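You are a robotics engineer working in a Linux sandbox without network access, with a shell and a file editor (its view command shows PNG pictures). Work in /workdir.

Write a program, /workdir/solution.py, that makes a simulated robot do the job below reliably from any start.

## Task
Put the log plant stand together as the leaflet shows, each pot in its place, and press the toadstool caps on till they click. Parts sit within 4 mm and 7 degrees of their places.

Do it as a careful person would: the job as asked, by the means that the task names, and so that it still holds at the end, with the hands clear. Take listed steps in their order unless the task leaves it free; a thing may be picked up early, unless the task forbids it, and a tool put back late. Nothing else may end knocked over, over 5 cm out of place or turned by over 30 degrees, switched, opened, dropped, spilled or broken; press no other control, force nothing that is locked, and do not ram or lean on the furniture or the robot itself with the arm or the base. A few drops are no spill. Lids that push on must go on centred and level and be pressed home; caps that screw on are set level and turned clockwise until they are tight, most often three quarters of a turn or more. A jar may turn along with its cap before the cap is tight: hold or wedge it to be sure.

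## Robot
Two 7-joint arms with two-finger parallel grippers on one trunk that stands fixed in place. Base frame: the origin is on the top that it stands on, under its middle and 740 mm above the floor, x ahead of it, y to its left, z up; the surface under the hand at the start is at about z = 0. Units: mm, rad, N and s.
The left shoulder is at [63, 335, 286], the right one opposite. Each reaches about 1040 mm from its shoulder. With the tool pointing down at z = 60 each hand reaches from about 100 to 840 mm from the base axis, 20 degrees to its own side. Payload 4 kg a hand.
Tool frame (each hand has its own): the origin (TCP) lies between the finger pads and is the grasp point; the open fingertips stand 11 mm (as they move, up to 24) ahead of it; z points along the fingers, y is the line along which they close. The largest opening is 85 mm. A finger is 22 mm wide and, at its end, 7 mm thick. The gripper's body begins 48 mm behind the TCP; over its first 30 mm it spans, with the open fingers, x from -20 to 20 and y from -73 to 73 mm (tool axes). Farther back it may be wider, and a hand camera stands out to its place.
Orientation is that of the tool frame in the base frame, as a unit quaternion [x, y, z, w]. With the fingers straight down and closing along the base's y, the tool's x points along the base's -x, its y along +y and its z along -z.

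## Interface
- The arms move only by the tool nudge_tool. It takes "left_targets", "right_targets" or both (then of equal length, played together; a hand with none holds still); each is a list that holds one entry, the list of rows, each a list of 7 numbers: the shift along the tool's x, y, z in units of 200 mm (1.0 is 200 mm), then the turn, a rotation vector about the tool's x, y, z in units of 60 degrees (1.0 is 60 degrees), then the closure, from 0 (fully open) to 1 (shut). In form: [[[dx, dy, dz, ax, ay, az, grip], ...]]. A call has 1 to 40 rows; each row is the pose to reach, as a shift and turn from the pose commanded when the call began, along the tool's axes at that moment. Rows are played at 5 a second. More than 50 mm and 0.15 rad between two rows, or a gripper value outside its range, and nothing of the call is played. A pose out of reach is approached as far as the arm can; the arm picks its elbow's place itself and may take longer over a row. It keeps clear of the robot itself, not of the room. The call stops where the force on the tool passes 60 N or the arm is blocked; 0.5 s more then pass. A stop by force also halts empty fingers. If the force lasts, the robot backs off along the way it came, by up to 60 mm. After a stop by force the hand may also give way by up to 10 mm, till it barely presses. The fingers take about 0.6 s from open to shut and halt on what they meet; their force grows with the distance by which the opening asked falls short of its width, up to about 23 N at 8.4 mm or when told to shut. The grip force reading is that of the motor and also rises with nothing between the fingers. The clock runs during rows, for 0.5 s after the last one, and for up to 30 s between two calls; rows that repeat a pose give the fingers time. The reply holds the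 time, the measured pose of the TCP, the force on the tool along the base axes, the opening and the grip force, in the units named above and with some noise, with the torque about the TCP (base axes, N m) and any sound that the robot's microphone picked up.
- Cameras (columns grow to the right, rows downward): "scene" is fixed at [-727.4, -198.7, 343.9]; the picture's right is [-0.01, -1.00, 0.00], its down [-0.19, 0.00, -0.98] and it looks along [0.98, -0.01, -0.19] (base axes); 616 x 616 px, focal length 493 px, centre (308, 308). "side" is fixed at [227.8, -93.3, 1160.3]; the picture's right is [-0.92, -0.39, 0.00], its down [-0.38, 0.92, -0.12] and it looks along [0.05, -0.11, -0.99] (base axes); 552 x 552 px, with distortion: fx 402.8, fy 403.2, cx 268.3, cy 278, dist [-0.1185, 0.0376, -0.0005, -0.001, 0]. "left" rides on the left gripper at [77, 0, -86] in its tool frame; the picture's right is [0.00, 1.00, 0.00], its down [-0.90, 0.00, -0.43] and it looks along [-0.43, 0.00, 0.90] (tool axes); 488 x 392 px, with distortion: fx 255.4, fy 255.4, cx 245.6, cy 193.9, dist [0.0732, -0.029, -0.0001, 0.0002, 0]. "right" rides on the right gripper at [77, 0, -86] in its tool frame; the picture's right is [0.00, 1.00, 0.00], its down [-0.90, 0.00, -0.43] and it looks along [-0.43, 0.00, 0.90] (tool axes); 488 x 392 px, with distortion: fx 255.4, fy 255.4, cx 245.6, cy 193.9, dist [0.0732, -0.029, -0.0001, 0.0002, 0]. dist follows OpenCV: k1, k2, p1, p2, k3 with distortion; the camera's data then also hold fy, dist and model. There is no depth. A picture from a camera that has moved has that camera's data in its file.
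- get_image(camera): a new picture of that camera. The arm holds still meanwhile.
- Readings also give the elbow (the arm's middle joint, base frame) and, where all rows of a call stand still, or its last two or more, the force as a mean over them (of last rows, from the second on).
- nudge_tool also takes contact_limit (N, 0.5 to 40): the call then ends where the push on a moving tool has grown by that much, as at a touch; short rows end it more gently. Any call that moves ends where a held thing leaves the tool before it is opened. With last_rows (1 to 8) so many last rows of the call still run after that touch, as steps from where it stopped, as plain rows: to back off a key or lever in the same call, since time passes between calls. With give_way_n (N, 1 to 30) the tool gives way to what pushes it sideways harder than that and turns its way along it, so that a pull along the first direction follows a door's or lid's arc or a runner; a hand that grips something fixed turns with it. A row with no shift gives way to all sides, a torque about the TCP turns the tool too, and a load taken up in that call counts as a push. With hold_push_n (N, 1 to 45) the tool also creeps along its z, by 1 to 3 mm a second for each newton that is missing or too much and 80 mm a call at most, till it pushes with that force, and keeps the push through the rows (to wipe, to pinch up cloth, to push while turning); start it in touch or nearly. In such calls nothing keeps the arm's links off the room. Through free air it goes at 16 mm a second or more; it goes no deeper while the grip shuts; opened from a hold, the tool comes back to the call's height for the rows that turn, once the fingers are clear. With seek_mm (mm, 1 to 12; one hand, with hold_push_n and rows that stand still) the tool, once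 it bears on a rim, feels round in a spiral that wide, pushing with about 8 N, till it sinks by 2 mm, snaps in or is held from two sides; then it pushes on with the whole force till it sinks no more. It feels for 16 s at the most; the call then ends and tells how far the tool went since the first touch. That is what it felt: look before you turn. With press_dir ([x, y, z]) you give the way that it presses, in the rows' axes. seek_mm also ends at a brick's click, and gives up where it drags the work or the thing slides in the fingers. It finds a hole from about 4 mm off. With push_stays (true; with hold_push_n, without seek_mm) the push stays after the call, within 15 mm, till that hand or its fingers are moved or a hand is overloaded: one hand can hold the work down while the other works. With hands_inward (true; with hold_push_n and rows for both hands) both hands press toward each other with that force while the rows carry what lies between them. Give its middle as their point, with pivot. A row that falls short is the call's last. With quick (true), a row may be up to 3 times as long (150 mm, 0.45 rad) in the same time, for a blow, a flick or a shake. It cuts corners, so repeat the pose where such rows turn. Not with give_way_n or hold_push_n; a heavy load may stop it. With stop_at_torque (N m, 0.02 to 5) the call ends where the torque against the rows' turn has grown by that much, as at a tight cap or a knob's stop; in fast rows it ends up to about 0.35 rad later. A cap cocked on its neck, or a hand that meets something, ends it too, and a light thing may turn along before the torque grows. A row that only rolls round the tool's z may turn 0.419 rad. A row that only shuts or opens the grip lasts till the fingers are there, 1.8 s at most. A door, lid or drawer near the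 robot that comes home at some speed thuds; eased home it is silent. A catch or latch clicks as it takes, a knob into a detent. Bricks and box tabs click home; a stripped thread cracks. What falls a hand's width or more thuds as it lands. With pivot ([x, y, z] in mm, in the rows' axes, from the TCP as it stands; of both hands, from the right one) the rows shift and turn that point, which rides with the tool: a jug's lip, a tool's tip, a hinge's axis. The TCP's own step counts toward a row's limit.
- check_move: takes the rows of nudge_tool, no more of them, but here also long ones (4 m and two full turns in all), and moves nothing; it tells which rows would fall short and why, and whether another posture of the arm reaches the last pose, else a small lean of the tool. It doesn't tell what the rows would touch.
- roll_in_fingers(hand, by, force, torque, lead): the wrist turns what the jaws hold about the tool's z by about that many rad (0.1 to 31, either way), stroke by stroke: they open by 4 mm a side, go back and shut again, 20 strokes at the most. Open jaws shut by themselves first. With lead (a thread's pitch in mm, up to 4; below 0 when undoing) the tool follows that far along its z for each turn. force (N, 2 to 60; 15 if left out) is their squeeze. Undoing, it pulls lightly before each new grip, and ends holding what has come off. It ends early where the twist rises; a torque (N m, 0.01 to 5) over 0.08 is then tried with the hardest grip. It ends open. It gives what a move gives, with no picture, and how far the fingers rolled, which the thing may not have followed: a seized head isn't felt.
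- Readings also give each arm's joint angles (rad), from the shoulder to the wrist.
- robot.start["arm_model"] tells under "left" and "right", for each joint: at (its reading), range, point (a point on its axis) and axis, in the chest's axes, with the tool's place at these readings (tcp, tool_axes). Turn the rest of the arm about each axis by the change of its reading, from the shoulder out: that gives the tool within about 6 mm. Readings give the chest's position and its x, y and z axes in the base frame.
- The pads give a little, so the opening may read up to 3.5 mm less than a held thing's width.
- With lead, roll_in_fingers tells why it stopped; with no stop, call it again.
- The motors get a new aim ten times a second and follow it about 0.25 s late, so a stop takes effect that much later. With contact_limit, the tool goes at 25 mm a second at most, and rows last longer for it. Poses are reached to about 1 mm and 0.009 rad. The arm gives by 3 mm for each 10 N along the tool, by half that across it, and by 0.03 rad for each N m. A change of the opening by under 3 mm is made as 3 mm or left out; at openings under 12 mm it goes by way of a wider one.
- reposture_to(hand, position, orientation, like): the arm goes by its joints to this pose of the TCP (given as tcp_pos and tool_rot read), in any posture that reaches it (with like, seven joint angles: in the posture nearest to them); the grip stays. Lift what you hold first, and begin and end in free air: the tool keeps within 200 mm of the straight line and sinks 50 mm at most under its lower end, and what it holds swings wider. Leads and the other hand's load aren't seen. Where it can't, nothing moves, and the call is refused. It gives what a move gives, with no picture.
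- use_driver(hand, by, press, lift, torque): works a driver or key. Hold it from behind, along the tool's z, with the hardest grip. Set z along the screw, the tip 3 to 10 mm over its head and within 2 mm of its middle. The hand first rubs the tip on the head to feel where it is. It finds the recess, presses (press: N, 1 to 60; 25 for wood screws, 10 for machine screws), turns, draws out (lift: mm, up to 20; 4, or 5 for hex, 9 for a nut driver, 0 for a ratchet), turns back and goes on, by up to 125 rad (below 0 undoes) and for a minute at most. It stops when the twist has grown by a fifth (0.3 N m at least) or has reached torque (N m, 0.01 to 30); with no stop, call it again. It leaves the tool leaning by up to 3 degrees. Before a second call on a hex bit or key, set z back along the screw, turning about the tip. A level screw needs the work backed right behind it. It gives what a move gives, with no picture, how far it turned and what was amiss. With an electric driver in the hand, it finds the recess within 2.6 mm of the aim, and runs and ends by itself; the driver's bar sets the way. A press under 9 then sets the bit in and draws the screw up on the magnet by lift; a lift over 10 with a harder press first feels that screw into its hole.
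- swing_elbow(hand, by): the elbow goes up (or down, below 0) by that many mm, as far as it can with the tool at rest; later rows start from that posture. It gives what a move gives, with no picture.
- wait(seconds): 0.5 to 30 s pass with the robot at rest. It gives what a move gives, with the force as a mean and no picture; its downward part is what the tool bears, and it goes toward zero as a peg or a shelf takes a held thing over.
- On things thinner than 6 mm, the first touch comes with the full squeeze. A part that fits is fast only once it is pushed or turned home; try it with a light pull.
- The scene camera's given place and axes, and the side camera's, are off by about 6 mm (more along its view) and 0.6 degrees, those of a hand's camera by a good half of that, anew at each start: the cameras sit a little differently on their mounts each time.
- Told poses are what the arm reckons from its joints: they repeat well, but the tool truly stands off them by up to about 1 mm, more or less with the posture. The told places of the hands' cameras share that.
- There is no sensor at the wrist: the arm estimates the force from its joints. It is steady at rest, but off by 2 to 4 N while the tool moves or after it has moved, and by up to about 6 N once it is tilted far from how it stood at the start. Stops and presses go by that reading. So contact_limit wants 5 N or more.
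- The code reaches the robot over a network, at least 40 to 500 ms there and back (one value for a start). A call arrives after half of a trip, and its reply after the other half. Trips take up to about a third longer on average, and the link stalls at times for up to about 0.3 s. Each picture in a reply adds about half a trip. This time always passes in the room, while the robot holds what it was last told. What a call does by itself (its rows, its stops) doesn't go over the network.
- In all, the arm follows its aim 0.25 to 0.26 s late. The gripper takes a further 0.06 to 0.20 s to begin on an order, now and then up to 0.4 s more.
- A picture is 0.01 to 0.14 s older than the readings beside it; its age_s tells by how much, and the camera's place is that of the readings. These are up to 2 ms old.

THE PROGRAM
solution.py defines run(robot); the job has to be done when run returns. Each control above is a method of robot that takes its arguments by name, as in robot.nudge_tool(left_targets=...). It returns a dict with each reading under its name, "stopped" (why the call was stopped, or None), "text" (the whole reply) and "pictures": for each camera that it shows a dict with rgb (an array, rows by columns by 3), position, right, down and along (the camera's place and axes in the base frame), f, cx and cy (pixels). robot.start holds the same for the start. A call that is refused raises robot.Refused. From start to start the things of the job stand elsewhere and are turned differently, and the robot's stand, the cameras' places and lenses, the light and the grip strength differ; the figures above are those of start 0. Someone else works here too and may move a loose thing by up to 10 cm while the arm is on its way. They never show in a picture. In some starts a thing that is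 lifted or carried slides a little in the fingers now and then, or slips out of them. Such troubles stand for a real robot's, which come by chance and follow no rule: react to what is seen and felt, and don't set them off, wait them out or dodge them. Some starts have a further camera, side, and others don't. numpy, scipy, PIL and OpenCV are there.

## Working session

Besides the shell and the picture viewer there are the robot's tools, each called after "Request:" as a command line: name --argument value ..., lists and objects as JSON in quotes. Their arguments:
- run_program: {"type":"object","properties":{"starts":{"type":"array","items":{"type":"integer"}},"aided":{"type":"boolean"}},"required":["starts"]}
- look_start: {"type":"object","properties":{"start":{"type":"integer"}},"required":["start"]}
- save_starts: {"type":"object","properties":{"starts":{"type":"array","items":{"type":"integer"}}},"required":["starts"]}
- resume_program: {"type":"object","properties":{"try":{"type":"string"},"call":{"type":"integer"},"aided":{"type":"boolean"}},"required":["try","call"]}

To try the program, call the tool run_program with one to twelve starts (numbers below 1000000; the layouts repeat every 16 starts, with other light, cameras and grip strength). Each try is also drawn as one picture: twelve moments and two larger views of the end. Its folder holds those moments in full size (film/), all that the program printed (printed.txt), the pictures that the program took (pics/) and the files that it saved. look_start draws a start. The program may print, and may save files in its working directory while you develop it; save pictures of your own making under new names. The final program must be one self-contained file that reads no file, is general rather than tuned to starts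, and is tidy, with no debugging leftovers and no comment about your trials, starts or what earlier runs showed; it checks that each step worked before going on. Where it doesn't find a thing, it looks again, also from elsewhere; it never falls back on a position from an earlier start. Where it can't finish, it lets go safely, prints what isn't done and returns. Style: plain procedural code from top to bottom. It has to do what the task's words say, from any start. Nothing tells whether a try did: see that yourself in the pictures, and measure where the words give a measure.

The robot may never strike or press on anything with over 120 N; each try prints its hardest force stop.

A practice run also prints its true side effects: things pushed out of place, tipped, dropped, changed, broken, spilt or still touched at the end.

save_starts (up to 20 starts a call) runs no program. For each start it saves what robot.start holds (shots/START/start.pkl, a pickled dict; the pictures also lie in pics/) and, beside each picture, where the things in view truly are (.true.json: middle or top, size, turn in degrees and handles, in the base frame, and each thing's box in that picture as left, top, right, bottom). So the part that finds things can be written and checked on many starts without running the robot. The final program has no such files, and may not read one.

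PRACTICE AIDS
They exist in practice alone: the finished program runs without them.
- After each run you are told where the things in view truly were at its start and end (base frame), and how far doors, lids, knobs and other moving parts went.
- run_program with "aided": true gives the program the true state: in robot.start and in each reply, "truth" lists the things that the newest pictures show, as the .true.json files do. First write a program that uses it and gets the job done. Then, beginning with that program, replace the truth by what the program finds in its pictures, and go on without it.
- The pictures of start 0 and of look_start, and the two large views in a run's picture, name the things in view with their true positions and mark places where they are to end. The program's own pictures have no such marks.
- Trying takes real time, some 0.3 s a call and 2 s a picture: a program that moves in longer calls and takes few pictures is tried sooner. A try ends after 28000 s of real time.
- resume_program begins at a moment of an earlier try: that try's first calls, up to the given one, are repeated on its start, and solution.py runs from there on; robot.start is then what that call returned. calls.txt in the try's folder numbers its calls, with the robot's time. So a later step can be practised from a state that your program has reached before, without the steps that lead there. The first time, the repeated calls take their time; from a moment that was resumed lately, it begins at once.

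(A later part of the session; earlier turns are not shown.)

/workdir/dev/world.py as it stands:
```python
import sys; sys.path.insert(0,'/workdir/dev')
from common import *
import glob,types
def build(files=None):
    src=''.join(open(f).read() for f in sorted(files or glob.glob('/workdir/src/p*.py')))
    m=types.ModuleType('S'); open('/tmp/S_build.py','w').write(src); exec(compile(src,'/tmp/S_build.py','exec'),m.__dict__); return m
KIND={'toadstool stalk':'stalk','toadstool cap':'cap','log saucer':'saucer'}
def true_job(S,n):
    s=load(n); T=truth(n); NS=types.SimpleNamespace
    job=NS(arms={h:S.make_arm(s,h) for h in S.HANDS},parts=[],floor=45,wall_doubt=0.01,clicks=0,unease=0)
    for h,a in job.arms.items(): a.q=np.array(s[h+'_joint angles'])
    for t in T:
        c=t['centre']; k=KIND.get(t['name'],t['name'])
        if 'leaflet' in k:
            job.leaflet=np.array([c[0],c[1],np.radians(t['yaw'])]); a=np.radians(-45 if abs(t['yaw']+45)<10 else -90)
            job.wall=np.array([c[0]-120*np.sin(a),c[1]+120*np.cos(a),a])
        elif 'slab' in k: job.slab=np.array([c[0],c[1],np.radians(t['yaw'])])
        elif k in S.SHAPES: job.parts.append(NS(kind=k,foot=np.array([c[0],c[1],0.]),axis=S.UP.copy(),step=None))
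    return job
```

```bash
cd /workdir; cat src/p6_job.py; cat dev/mcs.sh
```

```text
# ---------------------------------------------------------------- handling the parts

def go_over(job, ways, gap=None):
    """Takes an arm to the top of the best of these ways that it can get to, and gives that way; else None."""
    ways = sorted(ways, key=total_cost)
    for _ in range(5):
        if not ways:
            break
        way = ways[0]
        if gap is not None and abs(way.arm.gap - gap) > 3:
            slide(job, way.arm, closure=closure_for(gap))
        if travel(job, way.arm, way.top, [way.bottom]):
            way.arm.clear_z = way.position[2] + way.lift
            return way
        ways = [other for other in ways if other.arm is not way.arm or joint_distance(other.top, way.top) > 0.8]
    return None


def sight(job, arm, part):
    """Makes sure that a loose part is near the hand, and brings its pose up to date; tells whether it is as thought."""
    fit = best_pose(job, part, [look(job, arm.hand)])
    if not is_there(fit) or fit.kind != part.kind:
        raise Setback("the %s is not where it was" % part.kind)
    as_thought = fit.axis @ part.axis > 0.94 and np.linalg.norm(middle_of(fit) - middle_of(part)) < 8
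    part.foot, part.axis = fit.foot, fit.axis
    return as_thought


def fit_held(job, arm, view, freedom):
    return fit_part(job, held_part(arm), [view], [np.ones_like(view.free)], freedom)


def take(job, way):
    """Goes down on a part, looking at it on the way, grips it, measures it in the fingers and lifts it."""
    arm, part = way.arm, way.part
    over_part = min(hull_of(part)[:, 2].max() + 36 - way.position[2], way.lift)
    for height, pace in ((over_part, {}), (0, GENTLY), (0, GENTLY)):
        if not sight(job, arm, part):
            return rise(job, arm)
        target = grip_positions(part, way.tool) + height * UP
        if np.linalg.norm(target - arm.aim) > 1.5:
            move(job, arm, target, way.tool, **pace)
    slide(job, arm, closure=1)
    if abs(arm.gap - SHAPES[part.kind]["width"]) > 5:
        slide(job, arm, closure=closure_for(open_gap(part.kind)))
        raise Setback("the fingers missed the %s" % part.kind)
    forget(job, part)
    arm.held = in_hand(part, arm.position, arm.rot)
    arm.held.foot[1] = 0
    fit = fit_held(job, arm, look(job, arm.hand), resting_freedom(part, 2))
    if fit.edges > 0.25:
        arm.held = in_hand(fit, arm.position, arm.rot)
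    rise(job, arm)


def push_clear(job, parts):
    """Pushes one of these parts, which the fingers don't get round, out into the open; tells whether it could."""
    for yaws, tilts in ((YAWS[::6], TILTS[:5]), (YAWS[::2], TILTS[1:8])):
        way = go_over(job, [way for part in parts for way in ways_to_push(job, part, yaws, tilts)], 0)
        if way is not None:
            break
    else:
        return False
    job.stale = True
    move(job, way.arm, way.position + 45 * UP, way.tool)
    move(job, way.arm, way.position, **GENTLY)
    slide(job, way.arm, way.position + way.stroke, step=3, contact_limit=8)
    move(job, way.arm, way.position)
    rise(job, way.arm)
    return True


def pick_up(job, parts, errand=None):
    """Takes one of these parts for a step, or else to be set down elsewhere; tells whether a hand got at one."""
    ways = plan_grips(job, parts, None if errand is None else seat_of(job, errand))
    way = go_over(job, ways, max(open_gap(part.kind) for part in parts))
    if way is not None:
        way.arm.errand = errand
        take(job, way)
    return way is not None


def make_room(job, parts):
    """Takes away a part that hems in one of these, off the stand if need be; tells whether it could."""
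    over = np.array([middle_of(part) + 60 * UP for part in parts])
    movable = [part for part in job.parts if part.step is None] + [part for part in topmost(job) if part.kind != "cap"]
    near = [(to_part(over, other).min(), other) for other in movable if not any(other is part for part in parts)]
    return any(pick_up(job, [other]) for gap, other in sorted(near, key=lambda one: one[0]) if gap < 120)


def fetch(job, step):
    """Takes a part for this step. First, though, what is in the way, has fallen or is badly placed is put elsewhere."""
    loose = [part for part in job.parts if part.step is None]
    strays = [part for part in loose if to_slab(job, middle_of(part) * [1, 1, 0]) < 0]
    hemmed_in = [part for part in loose if part.kind != STEPS[step][0] and gets_hemmed_in(job, part)]
    wanted = [part for part in loose if part.kind == STEPS[step][0]]
    standing = [part for part in wanted if part.axis[2] > 0.99]
    if strays and (pick_up(job, strays) or push_clear(job, strays) or make_room(job, strays)):
        return
    if hemmed_in and (pick_up(job, hemmed_in) or push_clear(job, hemmed_in)):
        return
    if standing and pick_up(job, standing, step):
        return
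    if not (pick_up(job, wanted) or push_clear(job, wanted) or make_room(job, wanted)):
        raise Setback("no hand gets at the %s" % STEPS[step][0])


def check_hold(job, arm, view):
    """Measures how the held part has slid in the fingers; tells whether it is still held as it was taken."""
    if has_lost(arm):
        raise Setback("the %s left the hand" % arm.held.kind)
    slid = fit_held(job, arm, view, [[0, 0, 8, 0, 0, 0]])
    pad = np.array([[*(5 * arm.rot[:, 0]), 0, 0, 0], [*(6 * arm.rot[:, 2]), 0, 0, 0], [0, 0, 0, *(0.15 * arm.rot[:, 1])]])
    turned = fit_held(job, arm, view, pad)
    best = turned if turned.merit > slid.merit + 0.3 else slid
    if best.edges > 0.25:
        arm.held = in_hand(best, arm.position, arm.rot)
    return best is slid


def release(job, arm):
    slide(job, arm, closure=closure_for(open_gap(arm.held.kind)))
    if arm.gap < SHAPES[arm.held.kind]["width"] + 8:
        take_readings(job, job.robot.wait(seconds=1))
    arm.held = None
    rise(job, arm)


def stands_off(job, arm, step):
    """How far the held part is above its seat."""
    check_hold(job, arm, look(job, arm.hand))
    return held_part(arm).foot[2] - seat_of(job, step)[2]


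def seat(job, arm):
    """Carries the held part over its seat, feels it down onto it, lets go and sees that it sits."""
    step, kind = arm.errand, arm.held.kind
    way = None
    if step in open_steps(job) and abs(arm.gap - SHAPES[kind]["width"]) < 5:
        way = go_over(job, ways_to_set(job, arm, arm.held, seat_of(job, step)[None]))
    if way is None:
        arm.errand = None
        return
    for height, doubt in ((SHAPES[kind]["socket"] + 14, 2), (None, 1)):
        view = look(job, arm.hand)
        if not check_hold(job, arm, view) or track_slab(job, [view], doubt) > 8:
            return rise(job, arm)
        target = set_positions(arm.held, seat_of(job, step), way.tool)
        move(job, arm, np.append(target[:2], arm.aim[2]) if height is None else target + height * UP, way.tool)
    clicks = job.clicks
    slide(job, arm, target - 5 * UP, step=4, contact_limit=6)
    slide(job, arm, np.append(arm.aim[:2], target[2] - 5), step=2, contact_limit=10 if kind == "cap" else 14)
    if stands_off(job, arm, step) > 3.5:
        slide(job, arm, dwell=10, hold_push_n=10, seek_mm=4, press_dir=(-UP @ arm.aim_rot).tolist())
        if stands_off(job, arm, step) > 3.5:
            arm.errand = None
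            raise Setback("the %s did not go onto its seat" % kind)
    part = make_part(kind, seat_of(job, step), UP, step)
    job.parts.append(part)
    release(job, arm)
    part.clicked = job.clicks > clicks
    view = look(job, arm.hand)
    track_slab(job, [view], 2)
    if not is_seated(job, part, [view]):
        raise Setback("the %s doesn't seem to sit on its seat" % kind)
    job.unease = 0


def set_down(job, arm):
    """Stands the held part on a free place of the table; if it can't be turned far enough, it topples upright."""
    check_hold(job, arm, look(job, arm.hand))
    for righted in (1, 1, 0.9, 0.75, 0.4, 0):
        way = go_over(job, ways_to_set(job, arm, arm.held, free_places(job), righted=righted))
        if way is not None:
            break
    else:
        raise Setback("there is no place to set the %s down" % arm.held.kind)
    move(job, arm, way.position + 25 * UP, way.tool)
    slide(job, arm, way.position - 3 * UP, step=3, contact_limit=7)
    if has_lost(arm):
        raise Setback("the %s left the hand" % arm.held.kind)
    part = make_part(arm.held.kind, middle_of(held_part(arm)) * [1, 1, 0])
    job.parts.append(part)
    release(job, arm)
    sight(job, arm, part)


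def press(job, cap):
    """Presses a cap with shut fingertips, a little harder each time, till it clicks."""
    way = go_over(job, ways_to_press(job, cap), 0)
    if way is None:
        raise Setback("no hand gets at the cap")
    arm, offset = way.arm, way.position - cap.foot
    move(job, arm, way.position + 25 * UP, way.tool)
    view = look(job, arm.hand)
    if track_slab(job, [view], 1) > 8:
        return rise(job, arm)
    if not is_seated(job, cap, [view]):
        raise Setback("the cap is not on its stalk")
    move(job, arm, cap.foot + offset + 8 * UP, way.tool)
    clicks, at_rest = job.clicks, arm.force[2]
    slide(job, arm, cap.foot + offset - 3 * UP, step=2, contact_limit=10)
    for _ in range(7):
        if job.clicks > clicks or arm.force[2] - at_rest > 36 or arm.position[2] < (cap.foot + offset)[2] - 7:
            break
        slide(job, arm, arm.aim - 2.5 * UP)
    rise(job, arm)
    cap.clicked, cap.presses = job.clicks > clicks, cap.presses + 1
    job.stale = not cap.clicked and cap.presses == 1


# ---------------------------------------------------------------- the job

def next_step(job):
    """The first of the leaflet's steps that is left and can be done, or None."""
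    loose = [part.kind for part in job.parts if part.step is None]
    steps = [step for step in open_steps(job) if STEPS[step][0] in loose]
    steps += [cap.step for cap in job.parts if cap.kind == "cap" and cap.step is not None and not cap.clicked and cap.presses < 3]
    return min((step for step in steps if job.tries[step] < MOST_TRIES), default=None)


def advance(job):
    """Does the next thing that is to be done; False when nothing is left."""
    holder = next((arm for arm in job.arms.values() if arm.held is not None), None)
    step = next_step(job)
    in_doubt = (step is None and not job.checked) or (missing_kinds(job) and job.vain_searches < 3)
    if not job.ready:
        get_bearings(job)
        job.ready, job.stale, job.unease = True, False, 0
    elif job.stale or (holder is None and in_doubt):
        take_stock(job)
        job.checked = holder is None
    elif holder is not None and holder.errand is None:
        set_down(job, holder)
    elif holder is not None:
        job.tries[holder.errand] += 1
        seat(job, holder)
    elif step is not None:
        job.tries[step] += 1
        job.checked = False
        cap = next((part for part in job.parts if part.step == step), None)
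        fetch(job, step) if cap is None else press(job, cap)
    else:
        return False
    return True


def recover(job):
    """After a setback: lets things come to rest and takes the hands up and clear."""
    job.stale, job.unease = True, job.unease + 1
    take_readings(job, job.robot.wait(seconds=2))
    for arm in job.arms.values():
        if has_lost(arm):
            arm.held = None
        if arm.clear_z > arm.position[2] + 4:
            slide(job, arm, np.append(arm.aim[:2], arm.clear_z))


def let_go(job, arm):
    """Lowers what a hand still holds till it rests, opens, and goes back up."""
    arm.clear_z = arm.aim[2]
    for _ in range(3):
        if slide(job, arm, np.append(arm.aim[:2], max(arm.aim[2] - 190, 10)), step=5, contact_limit=7)["stopped"]:
            break
    slide(job, arm, closure=closure_for(open_gap(arm.held.kind)))
    slide(job, arm, np.append(arm.aim[:2], arm.clear_z))


def run(robot):
    job = SimpleNamespace(
        robot=robot, arms={hand: make_arm(robot.start, hand) for hand in HANDS}, random=np.random.default_rng(0),
        models={kind: make_model(shape["profile"]) for kind, shape in SHAPES.items()},
        leaflet=None, wall=None, wall_doubt=0.07, floor=130, slab=None, parts=[],
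        ready=False, stale=False, checked=False, unease=0, vain_searches=0, clicks=0, tries=[0] * len(STEPS))
    take_readings(job, robot.start)
    for arm in job.arms.values():
        arm.aim, arm.aim_rot = arm.position, arm.rot
    for _ in range(150):
        try:
            if job.unease > 15 or not advance(job):
                break
        except Setback as setback:
            print("Setback:", setback)
            recover(job)
    for arm in job.arms.values():
        if arm.held is not None:
            let_go(job, arm)
    done = [part.step for part in job.parts if part.kind != "cap" or part.clicked]
    undone = ["%s (%s peg)" % STEPS[step][:2] for step in range(len(STEPS)) if step not in done]
    print("Not done: " + ", ".join(undone) if undone else "The plant stand is put together.")
#!/bin/bash
# mcs.sh pdrop seeds...
export OMP_NUM_THREADS=1 OPENBLAS_NUM_THREADS=1
p=$1; shift
printf "%s\n" "$@" | xargs -P2 -I{} sh -c "python /workdir/dev/mc.py {} \$(({}+1)) $p"
```

```bash
cd /workdir; cat dev/mc.py dev/stuck.py dev/inj.py dev/spy.py dev/sum.py
```

```text
"""Monte Carlo of the planner and the job's logic with a kinematic mock: python mc.py first last [drop probability]"""
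import sys; sys.path.insert(0,'/workdir/dev')
from world import *
import time,copy,traceback
NS=types.SimpleNamespace
np.set_printoptions(linewidth=220,suppress=True,precision=2)
def simulate(seed,pdrop,verbose=False,S=None):
    S=S or build(); n=seed%16; rng=np.random.default_rng(seed+1000); UP=S.UP
    W=true_job(S,n); start=load(n); ev=[]; st=NS(t=0.,moved=False,drop_in=None,minc=99,push=None)
    W.parts=[S.make_part(p.kind,p.foot) for p in W.parts]
    say=lambda *a:(ev.append(' '.join(map(str,a))),verbose and print(*a))
    victim=None if rng.random()<0.3 else W.parts[rng.integers(13)]
    def room(part,W=W):
        b=np.array(S.part_balls(part)); c=b[:,:3]
        but=[part]+([W.slab] if S.floor_of(part)>10 else [])
        y=S.in_frame(W.wall,c)[:,1]
        return (np.minimum.reduce([S.to_work(W,c,but),S.to_room(W,c)+W.wall_doubt*300,S.to_robot(W,c),y+800])-b[:,3]).min()
    def shove():
        for k in range(200):
            d=rng.uniform(40,100)*S.ring(1,rng.uniform(0,7))[0]
            if victim is None:
                old=W.slab; W.slab=old+[d[0],d[1],rng.normal(0,0.05)]
                rim=S.on_table(W.slab,S.slab_outline()[0]*1.08,10)
                if min(min(S.to_slab(W,p.foot)-S.SHAPES[p.kind]['radius'] for p in W.parts),S.to_work(W,rim,[W.slab]).min(),S.to_room(W,rim).min(),S.to_robot(W,rim).min())>5: return say('SLAB moved',old,W.slab)
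                W.slab=old
            else:
                old=victim.foot; victim.foot=old+d
                if room(victim)>8: return say('moved',victim.kind,old,victim.foot)
                victim.foot=old
    def land(kind,xy,axis,far):
        for k in range(300):
            if axis is None:
                rests=list(S.SHAPES[kind]['rests'])[1:]; tilt=0 if rng.random()<0.25 else np.radians(rests[rng.integers(len(rests))])
                ax=np.sin(tilt)*S.ring(1,rng.uniform(0,7))[0]+np.cos(tilt)*UP
            else: ax=axis
            mid=np.append(xy+rng.normal(0,(12+k)*(far>0)+k/3,2),0); z=27*(S.to_slab(W,mid)<-5)
            p=S.make_part(kind,mid-ax*[1,1,0]*S.SHAPES[kind]['height']/2+(z+S.foot_height(kind,ax))*UP,ax)
            if room(p)>0: break
        if far and z==0:
            lying=abs(ax[2])<0.5; way=np.cross(UP,ax)*rng.choice([-1,1]) if lying else S.ring(1,rng.uniform(0,7))[0]
            for k in range(int(rng.exponential(100 if lying else 40)/2)):
                p.foot=p.foot+2*way
                if room(p)<0: p.foot=p.foot-2*way; break
        W.parts.append(p); say('  lands',kind,S.middle_of(p).round(),'tilt',round(np.degrees(np.arccos(ax[2]))),'room',round(room(p)))
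    def set_q(job,arm,q):
        st.t+=np.abs(q-arm.q).max()/0.33
        arm.q=q; tcp,rot=(a[0] for a in S.forward(arm,q)[:2]); arm.position,arm.rot=tcp,rot
    def maybe_drop(job,arm):
        if arm.held is not None and st.drop_in is not None:
            st.drop_in-=1
            if st.drop_in<0:
                st.drop_in=None; arm.gap=0; say('DROP',arm.held.kind,arm.position.round()); land(arm.held.kind,arm.position[:2],None,1); return True
    def slide(job,arm,position=None,tool=None,closure=None,step=40,dwell=0,**o):
        position=arm.aim if position is None else position; tool=arm.aim_rot if tool is None else tool
        q=arm.q; a=arm.position
        for t in np.linspace(0,1,2+int(np.linalg.norm(position-a)/25))[1:]: q,ok=S.follow(arm,q,a+t*(position-a),tool)
        if not ok[0] or S.joint_room(arm,q)[0]<0: say('UNREACHED',position,q)
        up=position[2]-a[2]
        set_q(job,arm,q[0]); arm.aim,arm.aim_rot=position,tool; st.t+=1.5
        if step==3 and o.get('contact_limit')==8:
            p=min([p for p in W.parts if p.step is None],key=lambda p:S.to_part(a*[1,1,0]+UP*(S.floor_of(p)+8),p)); W.parts=[x for x in W.parts if x is not p]
            say('PUSH',p.kind,S.middle_of(p).round(),(position-a).round()); land(p.kind,(S.middle_of(p)+(position-a)*55/65)[:2],p.axis,0)
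        if closure is not None:
            arm.closure=closure; arm.gap=85*(1-closure)
            if closure==1 and st.taking is not None:
                p=st.taking; st.taking=None; arm.gap=S.SHAPES[p.kind]['width']; W.parts=[x for x in W.parts if x is not p]
                st.drop_in=rng.choice([0,0,0,1,2]) if rng.random()<pdrop else None
        if arm.held is None and arm.gap==0 and o.get('contact_limit')==10: job.clicks+=1
        lost=up>30 and arm.gap>3 and maybe_drop(job,arm)
        return dict(stopped='the held thing left the tool' if lost else None,text='')
    def run_path(job,arm,path):
        arm.clear_z=0; balls=S.hand_balls(arm.gap,arm.held)
        for q in path:
            W.arms=job.arms; W.floor=0; qs=S.between(arm.q,q,0.05); c=S.clearance(W,arm,qs,balls).min()
            st.minc=min(st.minc,c)
            if c<-5: say('NEAR',arm.hand,round(c))
            set_q(job,arm,q); arm.aim,arm.aim_rot=arm.position,arm.rot; st.t+=1.5
            if maybe_drop(job,arm): raise S.Setback('left the hand')
        return True
    def sync(job):
        job.slab=W.slab.copy(); job.parts=[]
        for p in W.parts:
            k=copy.copy(p); k.true=p; job.parts.append(k)
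    def get_bearings(job):
        job.leaflet,job.wall=W.leaflet,W.wall; job.wall_doubt=0.01; job.slab=W.slab.copy()
        for h in (300,170):
            for arm in job.arms.values():
                v=S.look_round(job,[arm],S.on_table(job.slab,(0,0),27),h)
                if len(v)<3: say('cal views',arm.hand,h,len(v))
            sync(job); job.floor=45
        if victim is None: shove(); sync(job)
    def take_stock(job):
        v=S.look_round(job,job.arms.values(),S.on_table(job.slab,(0,0),70),340,tilt=-0.3)
        if not v: raise S.Setback('no camera gets to the slab')
        clicked={p.step for p in job.parts if p.clicked}
        sync(job)
        for p in job.parts: p.clicked=p.step in clicked
        job.vain_searches=9; job.stale=False
    def sight(job,arm,part):
        t=getattr(part,'true',None)
        if t is victim and t is not None and not st.moved: st.moved=True; shove()
        t=min([p for p in W.parts if p.kind==part.kind and (p.step is None)==(part.step is None)],key=lambda p:np.linalg.norm(S.middle_of(p)-S.middle_of(part)))
        if np.linalg.norm(S.middle_of(t)-S.middle_of(part))>12 or t.axis@part.axis<0.95: raise S.Setback('not where it was')
        part.foot,part.axis=t.foot,t.axis; st.taking=t if sys._getframe(1).f_code.co_name=='take' else None
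        return True
    st.taking=None; st.stuck=0
    real_release=S.release
    def release(job,arm):
        h=S.held_part(arm); last=job.parts[-1]; st.drop_in=None
        if last.step is not None: W.parts.append(S.make_part(h.kind,last.foot,UP,last.step))
        else:
            lean=np.degrees(np.arccos(np.clip(h.axis[2],-1,1))); sh=S.SHAPES[h.kind]
            tip=68 if h.kind in('cap','saucer') else np.degrees(np.arctan2(sh['profile'][0][0],sh['height']*0.45))-3
            say('SETDOWN',h.kind,S.middle_of(h).round(),'lean',round(lean),'tool',round(np.degrees(np.arccos(np.clip(-arm.rot[2,2],-1,1)))))
            t=np.radians(0 if lean<tip else list(sh['rests'])[-1]); land(h.kind,S.middle_of(h)[:2],np.sin(t)*S.unit(h.axis*[1,1,0]+[1e-6,0,0])+np.cos(t)*UP,0)
        real_release(job,arm)
    def fit_held(job,arm,view,freedom):
        p=S.held_part(arm); p.edges=p.merit=1; return p
    def take_readings(job,reply):
        if reply is start:
            real_tr(job,reply); st.job=job
    real_tr=S.take_readings; real_fp=S.find_path; stats=NS(fail=0,n=0)
    def find_path(job,arm,goal,alone=False):
        t=time.time(); p=real_fp(job,arm,goal,alone); stats.n+=1; stats.fail+=p is None
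        if p is None and time.time()-t>0.1:
            say('nopath',arm.hand,alone,arm.q,goal)
            pickle.dump((n,job.parts,job.slab,job.floor,{h:(a.q,a.gap,a.held) for h,a in job.arms.items()},arm.hand,goal,alone),open('/tmp/nopath.pkl','ab'))
        return p
    real_fetch=S.fetch
    def fetch(job,step):
        st.taking=None
        if verbose: print('fetch',step,S.STEPS[step])
        try: return real_fetch(job,step)
        except S.Setback as e:
            if 'no hand' in str(e):
                j=NS(**{k:v for k,v in vars(job).items() if k!='robot'}); pickle.dump((j,step),open('/tmp/stuck/%d.pkl'%seed,'wb'))
                st.stuck+=1
                if st.stuck>=3: job.unease=99
            raise
    new=dict(slide=slide,run_path=run_path,get_bearings=get_bearings,take_stock=take_stock,sight=sight,release=release,fit_held=fit_held,take_readings=take_readings,
             look=lambda job,c:NS(),track_slab=lambda *a:0,is_seated=lambda *a:True,make_model=lambda p:None,find_path=find_path,fetch=fetch,
             print=lambda *a:say(*a))
    old={k:S.__dict__.get(k) for k in new}; S.__dict__.update(new); t=time.process_time()
    try: S.run(NS(start=start,wait=lambda seconds:None,Refused=KeyError))
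    except Exception: say('CRASH',traceback.format_exc())
    S.__dict__.update(old)
    order=[p.step for p in W.parts if p.step is not None]
    ok=ev[-1].startswith('The plant') and sorted(order)==list(range(13))
    print('OK  ' if ok else 'FAIL',seed,'t %.0f cpu %.0f minc %.0f paths %d/%d'%(st.t,time.process_time()-t,st.minc,stats.fail,stats.n),*['%s %d'%(k,sum(e.startswith(k) for e in ev)) for k in('DROP','SETDOWN','PUSH','Setback: no','Setback: there','NEAR','UNREACHED','SLAB')],flush=True)
    if not ok or any(e.startswith(('NEAR','UNREACHED')) for e in ev):
        for e in ev[:40]: print('        ',e)
    return st.job,ok
if __name__=='__main__':
    S=build()
    for seed in range(int(sys.argv[1]),int(sys.argv[2])): simulate(seed,float(sys.argv[3]),len(sys.argv)>4,S)
"""top views of stuck states: python stuck.py [seeds]"""
from world import *
import os
np.set_printoptions(linewidth=220,suppress=True,precision=2)
S=build()
seeds=sys.argv[1:] or sorted(f[:-4] for f in os.listdir('/tmp/stuck'))
ims=[]
for seed in seeds:
    job,step=pickle.load(open(f'/tmp/stuck/{seed}.pkl','rb'))
    wanted=[p for p in job.parts if p.step is None and p.kind==S.STEPS[step][0]]
    c=S.middle_of(wanted[0]); R=220; N=330
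    xs,ys=np.meshgrid(np.linspace(c[0]-R,c[0]+R,N),np.linspace(c[1]+R,c[1]-R,N))
    im=np.full((N,N,3),255,np.uint8)
    for z in (12,35,55,80,110,150):
        P=np.stack([xs,ys,0*xs+z],-1)
        im[S.to_room(job,P)<=0.1]=(200-z,200-z,255-z); im[S.to_robot(job,P)<0]=(90,90,90); im[S.to_work(job,P,wanted)<0]=(220-z,190-z,150-z)
    for z in (5,12,20,35,55,80,110):
        for w in wanted: im[S.to_part(np.stack([xs,ys,0*xs+z],-1),w)<0]=(255,0,0)
    cv2.putText(im,f'{seed} {wanted[0].kind} {np.degrees(np.arccos(wanted[0].axis[2])):.0f} {c.round()}',(3,14),0,0.42,(0,0,0),1); ims.append(im)
    if len(sys.argv)>1:
        for part in wanted:
            print(seed,part.kind,part.foot,part.axis,'takes',[[len(S.ways_to_take(job,a,part,t)) for t in S.TILTS] for a in job.arms.values()],'push',len(S.ways_to_push(job,part)))
sheet(ims,5,'/workdir/view/v.png')


# ---------------- forced drops
I=SimpleNamespace(R=None,left=3,p=0.3,kinds={'saucer':1.3,'cap':1.3})
_run_path=run_path
def run_path(job,arm,path):
    if I.R is None: I.R=np.random.default_rng(int(job.robot.start['pictures']['left']['rgb'].sum()))
    R=I.R
    if not(G.stage=='seat' and arm.held is not None and I.left>0 and R.random()<I.p*I.kinds.get(arm.held.kind,0.8)): return _run_path(job,arm,path)
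    I.left-=1; kind=arm.held.kind
    qs=np.vstack([between(a,b,0.05) for a,b in zip([arm.q]+path,path)]); f=max(0,R.uniform(-0.3,0.7)); k=int(f*len(qs))
    if k>2:
        ends=np.cumsum([len(between(a,b,0.05)) for a,b in zip([arm.q]+path,path)])
        _run_path(job,arm,[p for p,e in zip(path,ends) if e<k]+[qs[k]])
    for k in range(12):
        lean=R.uniform(0.5,1.2) if kind in('cap','saucer') else R.uniform(0.2,0.6)
        turn=np.array([0,lean*R.choice([-1,1,1]),0]); q=arm.q; good=True
        for s in np.linspace(0,1,7)[1:]:
            q,ok=follow(arm,q,arm.aim,arm.aim_rot@Rotation.from_rotvec(s*turn).as_matrix())
            good&=bool(ok[0] and joint_room(arm,q)[0]>0.1 and clearance(job,arm,q,hand_balls(85,arm.held))[0]>10)
        if good: slide(job,arm,arm.aim,arm.aim_rot@Rotation.from_rotvec(turn).as_matrix()); break
    print('INJECT',kind,middle_of(held_part(arm)).round(),'lean',np.degrees(np.arccos(held_part(arm).axis[2])).round())
    slide(job,arm,closure=0); slide(job,arm,closure=1)
    raise Setback('injected drop of the '+kind)


# ================================================================ development wrapper
import pickle,time,traceback,sys
KIND={'toadstool stalk':'stalk','toadstool cap':'cap','log saucer':'saucer'}
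LOG=[]; REP=[]; G=SimpleNamespace(job=None,stage='',keep=False)
np.set_printoptions(linewidth=220,suppress=True,precision=2)
class Spy:
    def __init__(s,robot): s.r=robot; s.start=robot.start; s.Refused=robot.Refused; s.last=robot.start; s.truth=robot.start.get('truth'); s.n=0
    def __getattr__(s,name):
        f=getattr(s.r,name)
        def call(**kw):
            s.n+=1
            try: r=f(**kw)
            except s.Refused as e:
                if 'like' in kw: REP.append(dict(kw,n=s.n,q0=s.last[kw['hand']+'_joint angles'],q1=None,other=s.last[HANDS[kw['hand']=='left']+'_joint angles'],gap=s.last[kw['hand']+'_finger_gap'],why=str(e)))
                print('REFUSED',s.n,name,e,np.round(kw.get('like',[]),2)); raise
            if 'like' in kw: REP.append(dict(kw,n=s.n,q0=s.last[kw['hand']+'_joint angles'],q1=r[kw['hand']+'_joint angles'],other=s.last[HANDS[kw['hand']=='left']+'_joint angles'],gap=s.last[kw['hand']+'_finger_gap'],why=r['stopped'],dt=r['time_s']-s.last['time_s']))
            if 'truth' in r: s.truth=r['truth']
            if 'time_s' in r:
                s.last=r
                h=kw.get('hand') or ('left' if 'left_targets' in kw else 'right')
                extra=[l for l in r['text'].split('\n') if not l.startswith(('stopped','time_s','left_','right_','chest','left joints','right joints'))]
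                opt={k:v for k,v in kw.items() if k not in('left_targets','right_targets','hand','position','orientation','like','press_dir')}
                dq=np.abs(np.array(kw['like'])-r[h+'_joint angles']).max().round(2) if 'like' in kw else ''
                print('   ',s.n,name[:5],h[0],r['time_s'],r[h+'_tcp_pos'],'F',r[h+'_ft_force'],'gap',r[h+'_finger_gap'],r[h+'_finger_force'],dq,opt or '',extra or '','STOP '+r['stopped'].replace('the force on the tool changed by as much as was asked','contact')[:90].split('; the commanded')[0] if r['stopped'] else '')
            elif name=='get_image':
                j=G.job; cam=kw['camera']
                if 'heard' in r['text']: print('HEARD IN PICTURE',r['text'])
                state=None if j is None else pickle.dumps(dict(parts=j.parts,slab=j.slab,leaflet=j.leaflet,wall=j.wall,arms={h:dict(mount=a.mount,white=a.white,held=a.held) for h,a in j.arms.items()}))
                p=dict(r['pictures'][cam]); p.pop('rgb') if not G.keep else None
                LOG.append(dict(n=s.n,sum=int(r['pictures'][cam]['rgb'].sum()),pic=p,cam=cam,tag=G.stage,state=state,read={k:v for k,v in s.last.items() if k not in('pictures','truth','arm_model')},truth=r.get('truth')))
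            return r
        return call
def true_of(kind,middle):
    T=[t for t in G.job.robot.truth or [] if KIND.get(t['name'],t['name'])==kind]
    if not T: return ''
    t=min(T,key=lambda t:np.linalg.norm(np.array(t['centre'])-middle))
    return 'err %s tilt %s'%((middle-t['centre']).round(1),t['tilt'])
def say_part(p):
    s='%s mid %s tilt %.0f'%(p.kind,middle_of(p).round(0),np.degrees(np.arccos(np.clip(p.axis[2],-1,1))))
    if hasattr(p,'merit'): s+=' e%.2f c%.2f s%.1f'%(p.edges,p.colours,p.seen)
    return s+' '+true_of(p.kind,middle_of(p))
def hook(name,before=None,after=None,stage=False):
    f=globals()[name]
    def g(*a,**k):
        old=G.stage
        if stage: G.stage=name
        if before: before(*a,**k)
        t=time.process_time()
        try: r=f(*a,**k)
        finally: G.stage=old
        if after: after(r,time.process_time()-t,*a,**k)
        return r
    globals()[name]=g
def slab_err(pose):
    for t in G.job.robot.truth or []:
        if 'slab' in t['name']:
            d=(pose-[*t['centre'][:2],np.radians(t['yaw'])])*[1,1,57.3]; d[2]=(d[2]+180)%360-180; return d.round(1)
def set_job(job): G.job=job
hook('advance',before=set_job)
for nm in ('get_bearings','take_stock','set_down','press','survey','look_round','find_leaflet','recover'): hook(nm,before=lambda *a,nm=nm,**k:print('>>',nm,'pic',len(LOG)),stage=True)
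hook('fetch',before=lambda job,step:print('>> fetch',step,STEPS[step],'pic',len(LOG)),stage=True)
hook('seat',before=lambda job,arm:print('>> seat',arm.errand,arm.hand,'pic',len(LOG)),stage=True)
hook('go_over',after=lambda w,t,job,ways,*a:print('  way',len(ways),None if w is None else (w.arm.hand,'tilt',round(float(np.degrees(righting_tilt(UP@w.tool)[0]))),'cost',round(float(w.cost),1),'lift',int(w.lift)),'cpu %.1f'%t))
hook('least_seen',after=lambda r,t,*a:print('  least_seen',r[0].round(),'%.2f'%r[1]))
hook('plan_grips',after=lambda r,t,*a:print('  plan_grips',len(r),'cpu %.1f'%t))
hook('fit_slab',after=lambda f,t,*a,**k:print('  slab',f.pose.round(2),'err',slab_err(f.pose),'n',f.counts.astype(int),'sh',f.shares,'cpu %.1f'%t,*(['\n    strains',f.strains.round(1),'mounts',(f.mounts/[1,1,1,.003,.003,.003]).round(1).tolist()] if k.get('calibrate') else [])))
hook('search_flat',after=lambda r,t,*a:print('  search_flat',r[0].round(2),round(float(r[1]),2),'cpu %.1f'%t))
hook('candidates',after=lambda r,t,job,views,fallen:print('  candidates fallen' if fallen else '  candidates',len(views),'cpu %.1f'%t,*['\n      '+say_part(p) for p in r[:(8 if fallen else 17)]]))
hook('search_parts',after=lambda r,t,job,views,vis:print('  FOUND cpu %.1f missing'%t,missing_kinds(job),'visited',np.round(vis[-1:]),'hunches',np.round(r[:3]).tolist(),*['\n      '+say_part(p) for p in job.parts if p.step is None and p.axis[2]<0.99]))
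hook('is_seated',after=lambda r,t,job,part,views:print('  is_seated',r,say_part(part)))
hook('sight',after=lambda r,t,job,arm,part:None if r else print('  SIGHT changed',say_part(part)))
hook('best_pose',after=lambda r,t,job,part,views:print('    best moved',(middle_of(r)-middle_of(part)).round(1),say_part(r)) if len(views)==1 or r.axis[2]<1 else None)
_fit=fit_part
def fit_part(job,part,views,masks,freedom,*a):
    r=_fit(job,part,views,masks,freedom,*a)
    if sys._getframe(1).f_code.co_name =='fit_held' or sys._getframe(2).f_code.co_name=='is_seated': print('    fit',len(freedom),'moved',(middle_of(r)-middle_of(part)).round(1),say_part(r))
    return r
_run=run
def run(robot):
    t=time.time(); c=time.process_time()
    try: _run(Spy(robot))
    except Exception: print('CRASH',traceback.format_exc())
    import resource; print('REAL %.0f CPU %.0f pics %d MB %d'%(time.time()-t,time.process_time()-c,len(LOG),resource.getrusage(0).ru_maxrss/1024))
    pickle.dump(LOG,open('log.pkl','wb')); pickle.dump(REP,open('rep.pkl','wb')); print('\n'*3000)
"""summary of runs: python dev/sum.py 011"""
import sys,glob,re,pickle,numpy as np
sys.path.insert(0,'/workdir/dev')
for d in sorted(glob.glob('/workdir/runs/%s_*'%sys.argv[1]),key=lambda d:int(re.findall(r'start(\d+)',d)[0])):
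    T=open(d+'/printed.txt').read(); lines=[l for l in T.split('\n') if l]
    calls=open(d+'/calls.txt').read().strip().split('\n')
    print(d.split('/')[-1],calls[-1].split(' s ')[0],'seeks',T.count('seek_mm'),'snaps',T.count('heard: snap'),'set_down',T.count('>> set_down'),'|',*[l for l in lines if l.startswith(('REAL','Not done','The plant'))])
    pic=''
    for l in lines:
        if l.startswith('>>'): pic=l
        if l.startswith(('Setback','CRASH','REFUSED')) or ('STOP' in l and 'contact' not in l.split('STOP')[1] and 'sank' not in l): print('      ',pic[3:],'::',l.strip()[:200])
```

```bash
cd /workdir/dev; mkdir -p /tmp/stuck; rm -f /tmp/stuck/* /tmp/nopath.pkl; time ./mcs.sh 0.15 $(seq 0 63) > /tmp/mc2.txt 2>&1; grep -c ^OK /tmp/mc2.txt
```

```text
Still running in the background as job /tmp/bash_jobs.1000/5a77ddcbee22 (pid 8122).
```

```bash
cd /workdir/dev; grep -c ^OK /tmp/mc2.txt; grep -A42 ^FAIL /tmp/mc2.txt | grep -v ^OK | cut -c1-170 | head -300; ls /tmp/stuck
```

```text
61
FAIL 13 t 580 cpu 19 minc 17 paths 1/62 DROP 1 SETDOWN 0 PUSH 1 Setback: no 4 Setback: there 0 NEAR 0 UNREACHED 0 SLAB 0
         moved short log [118. 151.   0.] [70.71 97.45  0.  ]
         Setback: not where it was
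         DROP saucer [ 648. -262.  113.]
           lands saucer [788. -73.  29.] tilt 90 room 1
         Setback: the held thing left the tool
         nopath left True [ 0.04 -0.35  1.78  1.48  0.34  1.58 -0.34] [ 1.36  1.07  0.39  0.78 -0.61  1.27 -1.8 ]
         PUSH saucer [788. -73.  29.] [-46.  46.  -0.]
           lands saucer [749. -34.  29.] tilt 90 room 2
         Setback: no hand gets at the saucer
         Setback: no hand gets at the saucer
         Setback: no hand gets at the saucer
         Not done: saucer (tall peg), blue pot (short peg), white pot (medium peg), orange pot (tall peg)
         NEAR left -17
         DROP stalk [ 181. -346.  119.]
           lands stalk [ 120. -351.   22.] tilt 0 room 0
         Setback: the held thing left the tool
         NEAR right -6
         SETDOWN stalk [ 321. -576.   19.] lean 0 tool 60
           lands stalk [ 321. -576.   22.] tilt 0 room 138
         moved short log [167.  64.   0.] [201.88  -9.01   0.  ]
         Setback: not where it was
         DROP medium log [  64. -227.  161.]
           lands medium log [  41. -211.   42.] tilt 0 room 50
         Setback: the held thing left the tool
         DROP saucer [ 274. -400.  115.]
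           lands saucer [ 303. -392.   11.] tilt 180 room 56
         Setback: the held thing left the tool
         SETDOWN saucer [ 385. -461.   28.] lean 60 tool 75
           lands saucer [ 385. -461.   11.] tilt 0 room 124
         The plant stand is put together.
FAIL 22 t 1958 cpu 66 minc 8 paths 0/233 DROP 3 SETDOWN 2 PUSH 40 Setback: no 0 Setback: there 0 NEAR 0 UNREACHED 0 SLAB 1
         SLAB moved [ 289.   -276.     -2.43] [ 236.59 -355.36   -2.43]
         DROP short log [ 70. -92. 130.]
           lands short log [ 87. -69.  18.] tilt 91 room 40
         Setback: the held thing left the tool
         SETDOWN short log [-125. -167.   22.] lean 1 tool 45
           lands short log [-125. -167.   24.] tilt 0 room 131
         DROP tall log [ 300. -355.  223.]
           lands tall log [ 310. -383.   86.] tilt 0 room 7
         Setback: left the hand
         SETDOWN tall log [ 385. -634.   56.] lean 0 tool 15
           lands tall log [ 385. -634.   60.] tilt 0 room 102
         DROP blue pot [ 340. -307.  233.]
           lands blue pot [ 339. -317.   48.] tilt 78 room 16
         Setback: left the hand
         PUSH blue pot [ 339. -317.   48.] [-17.  63.  -0.]
           lands blue pot [ 323. -292.   48.] tilt 78 room 4
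         PUSH blue pot [ 323. -292.   48.] [ 17. -63.  -0.]
           lands blue pot [ 337. -345.   48.] tilt 78 room 3
         PUSH blue pot [ 337. -345.   48.] [-17.  63.   0.]
           lands blue pot [ 323. -292.   48.] tilt 78 room 4
         PUSH blue pot [ 323. -292.   48.] [ 17. -63.   0.]
           lands blue pot [ 337. -345.   48.] tilt 78 room 3
         PUSH blue pot [ 337. -345.   48.] [-17.  63.   0.]
           lands blue pot [ 323. -292.   48.] tilt 78 room 4
         PUSH blue pot [ 323. -292.   48.] [ 17. -63.  -0.]
           lands blue pot [ 337. -345.   48.] tilt 78 room 3
         PUSH blue pot [ 337. -345.   48.] [-17.  63.   0.]
           lands blue pot [ 323. -292.   48.] tilt 78 room 4
         PUSH blue pot [ 323. -292.   48.] [ 17. -63.  -0.]
           lands blue pot [ 337. -345.   48.] tilt 78 room 3
         PUSH blue pot [ 337. -345.   48.] [-17.  63.   0.]
           lands blue pot [ 323. -292.   48.] tilt 78 room 4
         PUSH blue pot [ 323. -292.   48.] [ 17. -63.   0.]
           lands blue pot [ 337. -345.   48.] tilt 78 room 3
         PUSH blue pot [ 337. -345.   48.] [-17.  63.   0.]
           lands blue pot [ 323. -292.   48.] tilt 78 room 4
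         PUSH blue pot [ 323. -292.   48.] [ 17. -63.  -0.]
           lands blue pot [ 337. -345.   48.] tilt 78 room 3
         PUSH blue pot [ 337. -345.   48.] [-17.  63.   0.]
           lands blue pot [ 323. -292.   48.] tilt 78 room 4
--
FAIL 48 t 1444 cpu 106 minc 22 paths 0/157 DROP 5 SETDOWN 23 PUSH 0 Setback: no 1 Setback: there 0 NEAR 0 UNREACHED 0 SLAB 0
         moved cap [201.  -1.   0.] [242.     5.57   0.  ]
         Setback: not where it was
         DROP short log [117. 182. 130.]
           lands short log [101.  -0.  18.] tilt 91 room 29
         Setback: the held thing left the tool
         SETDOWN short log [ 641. -331.   21.] lean 0 tool 46
           lands short log [ 641. -331.   24.] tilt 0 room 105
         DROP blue pot [ 293. -183.  216.]
           lands blue pot [ 293. -230.   48.] tilt 78 room 4
         Setback: left the hand
         SETDOWN saucer [ 110. -140.    8.] lean 0 tool 0
           lands saucer [ 110. -140.   11.] tilt 0 room 71
         SETDOWN short log [ 344. -373.   21.] lean 0 tool 15
           lands short log [ 344. -373.   24.] tilt 0 room 80
         DROP blue pot [ 306. -231.  156.]
           lands blue pot [ 307. -236.   48.] tilt 78 room 4
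         Setback: the held thing left the tool
         SETDOWN saucer [ 513. -373.    8.] lean 0 tool 0
           lands saucer [ 513. -373.   11.] tilt 0 room 101
         SETDOWN medium log [ 662. -437.   39.] lean 0 tool 0
           lands medium log [ 662. -437.   42.] tilt 0 room 114
         SETDOWN saucer [174.   9.   8.] lean 0 tool 0
           lands saucer [174.   9.  11.] tilt 0 room 54
         SETDOWN short log [ 238. -352.   21.] lean 0 tool 0
           lands short log [ 238. -352.   24.] tilt 0 room 94
         SETDOWN short log [ 259. -331.   21.] lean 0 tool 0
           lands short log [ 259. -331.   24.] tilt 0 room 65
         SETDOWN short log [ 238. -309.   21.] lean 0 tool 0
           lands short log [ 238. -309.   24.] tilt 0 room 61
         SETDOWN short log [ 259. -331.   21.] lean 0 tool 15
           lands short log [ 259. -331.   24.] tilt 0 room 65
         SETDOWN short log [ 259. -331.   21.] lean 0 tool 0
           lands short log [ 259. -331.   24.] tilt 0 room 65
         SETDOWN short log [ 259. -331.   21.] lean 0 tool 0
           lands short log [ 259. -331.   24.] tilt 0 room 65
         SETDOWN short log [ 259. -331.   21.] lean 0 tool 0
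           lands short log [ 259. -331.   24.] tilt 0 room 65
         SETDOWN short log [ 259. -331.   21.] lean 0 tool 0
           lands short log [ 259. -331.   24.] tilt 0 room 65
         SETDOWN short log [ 259. -331.   21.] lean 0 tool 0
13.pkl
```

```bash
cd /workdir/dev; grep -B1 -A12 "NEAR [1-9]" /tmp/mc2.txt | cut -c1-170 | head -60; grep ^OK /tmp/mc2.txt | awk '{print $2,$4,$6,$8,$10,$12,$14,$16}' | sort -k2 -n | tail -20; python stuck.py
```

```text
OK   4 t 766 cpu 23 minc 18 paths 0/82 DROP 3 SETDOWN 3 PUSH 0 Setback: no 1 Setback: there 0 NEAR 0 UNREACHED 0 SLAB 1
OK   5 t 596 cpu 17 minc -17 paths 0/63 DROP 1 SETDOWN 0 PUSH 0 Setback: no 0 Setback: there 0 NEAR 1 UNREACHED 0 SLAB 1
         NEAR left -17
         SLAB moved [ 222.   -190.     -0.79] [ 229.5  -133.27   -0.8 ]
         DROP cap [ 50.  84. 116.]
           lands cap [ 45. 103.  10.] tilt 0 room 47
         Setback: the held thing left the tool
         The plant stand is put together.
OK   7 t 693 cpu 17 minc 4 paths 0/71 DROP 1 SETDOWN 1 PUSH 0 Setback: no 0 Setback: there 0 NEAR 0 UNREACHED 0 SLAB 1
OK   6 t 830 cpu 22 minc 11 paths 0/83 DROP 2 SETDOWN 3 PUSH 1 Setback: no 1 Setback: there 0 NEAR 0 UNREACHED 0 SLAB 0
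OK   8 t 555 cpu 13 minc 22 paths 0/51 DROP 0 SETDOWN 0 PUSH 0 Setback: no 0 Setback: there 0 NEAR 0 UNREACHED 0 SLAB 1
OK   9 t 646 cpu 17 minc 22 paths 0/69 DROP 2 SETDOWN 1 PUSH 0 Setback: no 0 Setback: there 0 NEAR 0 UNREACHED 0 SLAB 1
OK   10 t 552 cpu 15 minc 15 paths 0/58 DROP 0 SETDOWN 0 PUSH 0 Setback: no 0 Setback: there 0 NEAR 0 UNREACHED 0 SLAB 1
OK   11 t 639 cpu 16 minc 16 paths 0/65 DROP 1 SETDOWN 1 PUSH 0 Setback: no 0 Setback: there 0 NEAR 0 UNREACHED 0 SLAB 1
--
OK   19 t 631 cpu 17 minc 20 paths 0/64 DROP 1 SETDOWN 1 PUSH 0 Setback: no 0 Setback: there 0 NEAR 0 UNREACHED 0 SLAB 1
OK   21 t 748 cpu 23 minc -17 paths 0/91 DROP 3 SETDOWN 2 PUSH 0 Setback: no 1 Setback: there 0 NEAR 2 UNREACHED 0 SLAB 0
         NEAR left -17
         DROP stalk [ 181. -346.  119.]
           lands stalk [ 120. -351.   22.] tilt 0 room 0
         Setback: the held thing left the tool
         NEAR right -6
         SETDOWN stalk [ 321. -576.   19.] lean 0 tool 60
           lands stalk [ 321. -576.   22.] tilt 0 room 138
         moved short log [167.  64.   0.] [201.88  -9.01   0.  ]
         Setback: not where it was
         DROP medium log [  64. -227.  161.]
           lands medium log [  41. -211.   42.] tilt 0 room 50
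         Setback: the held thing left the tool
--
OK   29 t 679 cpu 17 minc 19 paths 0/80 DROP 2 SETDOWN 1 PUSH 0 Setback: no 1 Setback: there 0 NEAR 0 UNREACHED 0 SLAB 0
OK   28 t 951 cpu 25 minc -9 paths 0/108 DROP 6 SETDOWN 4 PUSH 0 Setback: no 3 Setback: there 0 NEAR 1 UNREACHED 0 SLAB 0
         moved cap [256. 102.   0.] [156.94 105.96   0.  ]
         Setback: not where it was
         DROP tall log [ 102. -180.  196.]
           lands tall log [ 109. -149.   18.] tilt 91 room 0
         Setback: the held thing left the tool
         DROP tall log [  69. -138.  122.]
           lands tall log [  17. -233.   18.] tilt 91 room 1
         Setback: the held thing left the tool
         NEAR left -9
         SETDOWN tall log [238.  71.  29.] lean 76 tool 45
           lands tall log [238.  71.  18.] tilt 91 room 45
         Setback: not where it was
--
OK   36 t 541 cpu 12 minc 18 paths 0/59 DROP 0 SETDOWN 0 PUSH 0 Setback: no 0 Setback: there 0 NEAR 0 UNREACHED 0 SLAB 1
OK   37 t 607 cpu 21 minc -17 paths 0/70 DROP 0 SETDOWN 0 PUSH 0 Setback: no 1 Setback: there 0 NEAR 1 UNREACHED 0 SLAB 0
         NEAR left -17
         moved cap [119. 193.   0.] [159.86 130.4    0.  ]
         Setback: not where it was
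         The plant stand is put together.
OK   35 t 1050 cpu 56 minc -22 paths 10/116 DROP 4 SETDOWN 6 PUSH 0 Setback: no 3 Setback: there 0 NEAR 1 UNREACHED 0 SLAB 0
         moved stalk [264. 180.   0.] [179.3  133.54   0.  ]
         Setback: not where it was
         DROP stalk [183. 136. 119.]
           lands stalk [138. 241.   9.] tilt 97 room 51
         Setback: the held thing left the tool
         SETDOWN stalk [ 362. -536.   15.] lean 67 tool 45
           lands stalk [ 362. -536.    9.] tilt 97 room 109
         Setback: not where it was
4 766 23 18 0/82 3 3 0
51 778 26 16 0/84 3 3 0
59 778 22 15 0/82 2 2 0
50 796 21 21 0/88 3 2 0
61 802 25 10 0/82 2 2 1
53 805 25 -17 0/91 2 3 0
43 816 23 15 0/81 3 2 1
6 830 22 11 0/83 2 3 1
47 844 28 22 1/87 3 2 0
25 845 21 17 0/88 3 4 2
63 856 28 23 0/89 3 3 0
31 859 25 23 0/92 4 2 0
33 889 33 22 0/93 1 5 0
62 891 33 16 0/98 3 2 2
28 951 25 -9 0/108 6 4 0
1 1012 49 18 7/129 7 4 0
35 1050 56 -22 10/116 4 6 0
40 1085 33 22 0/119 6 5 0
55 1170 41 17 0/126 5 7 1
32 1185 38 20 0/130 7 7 0
```

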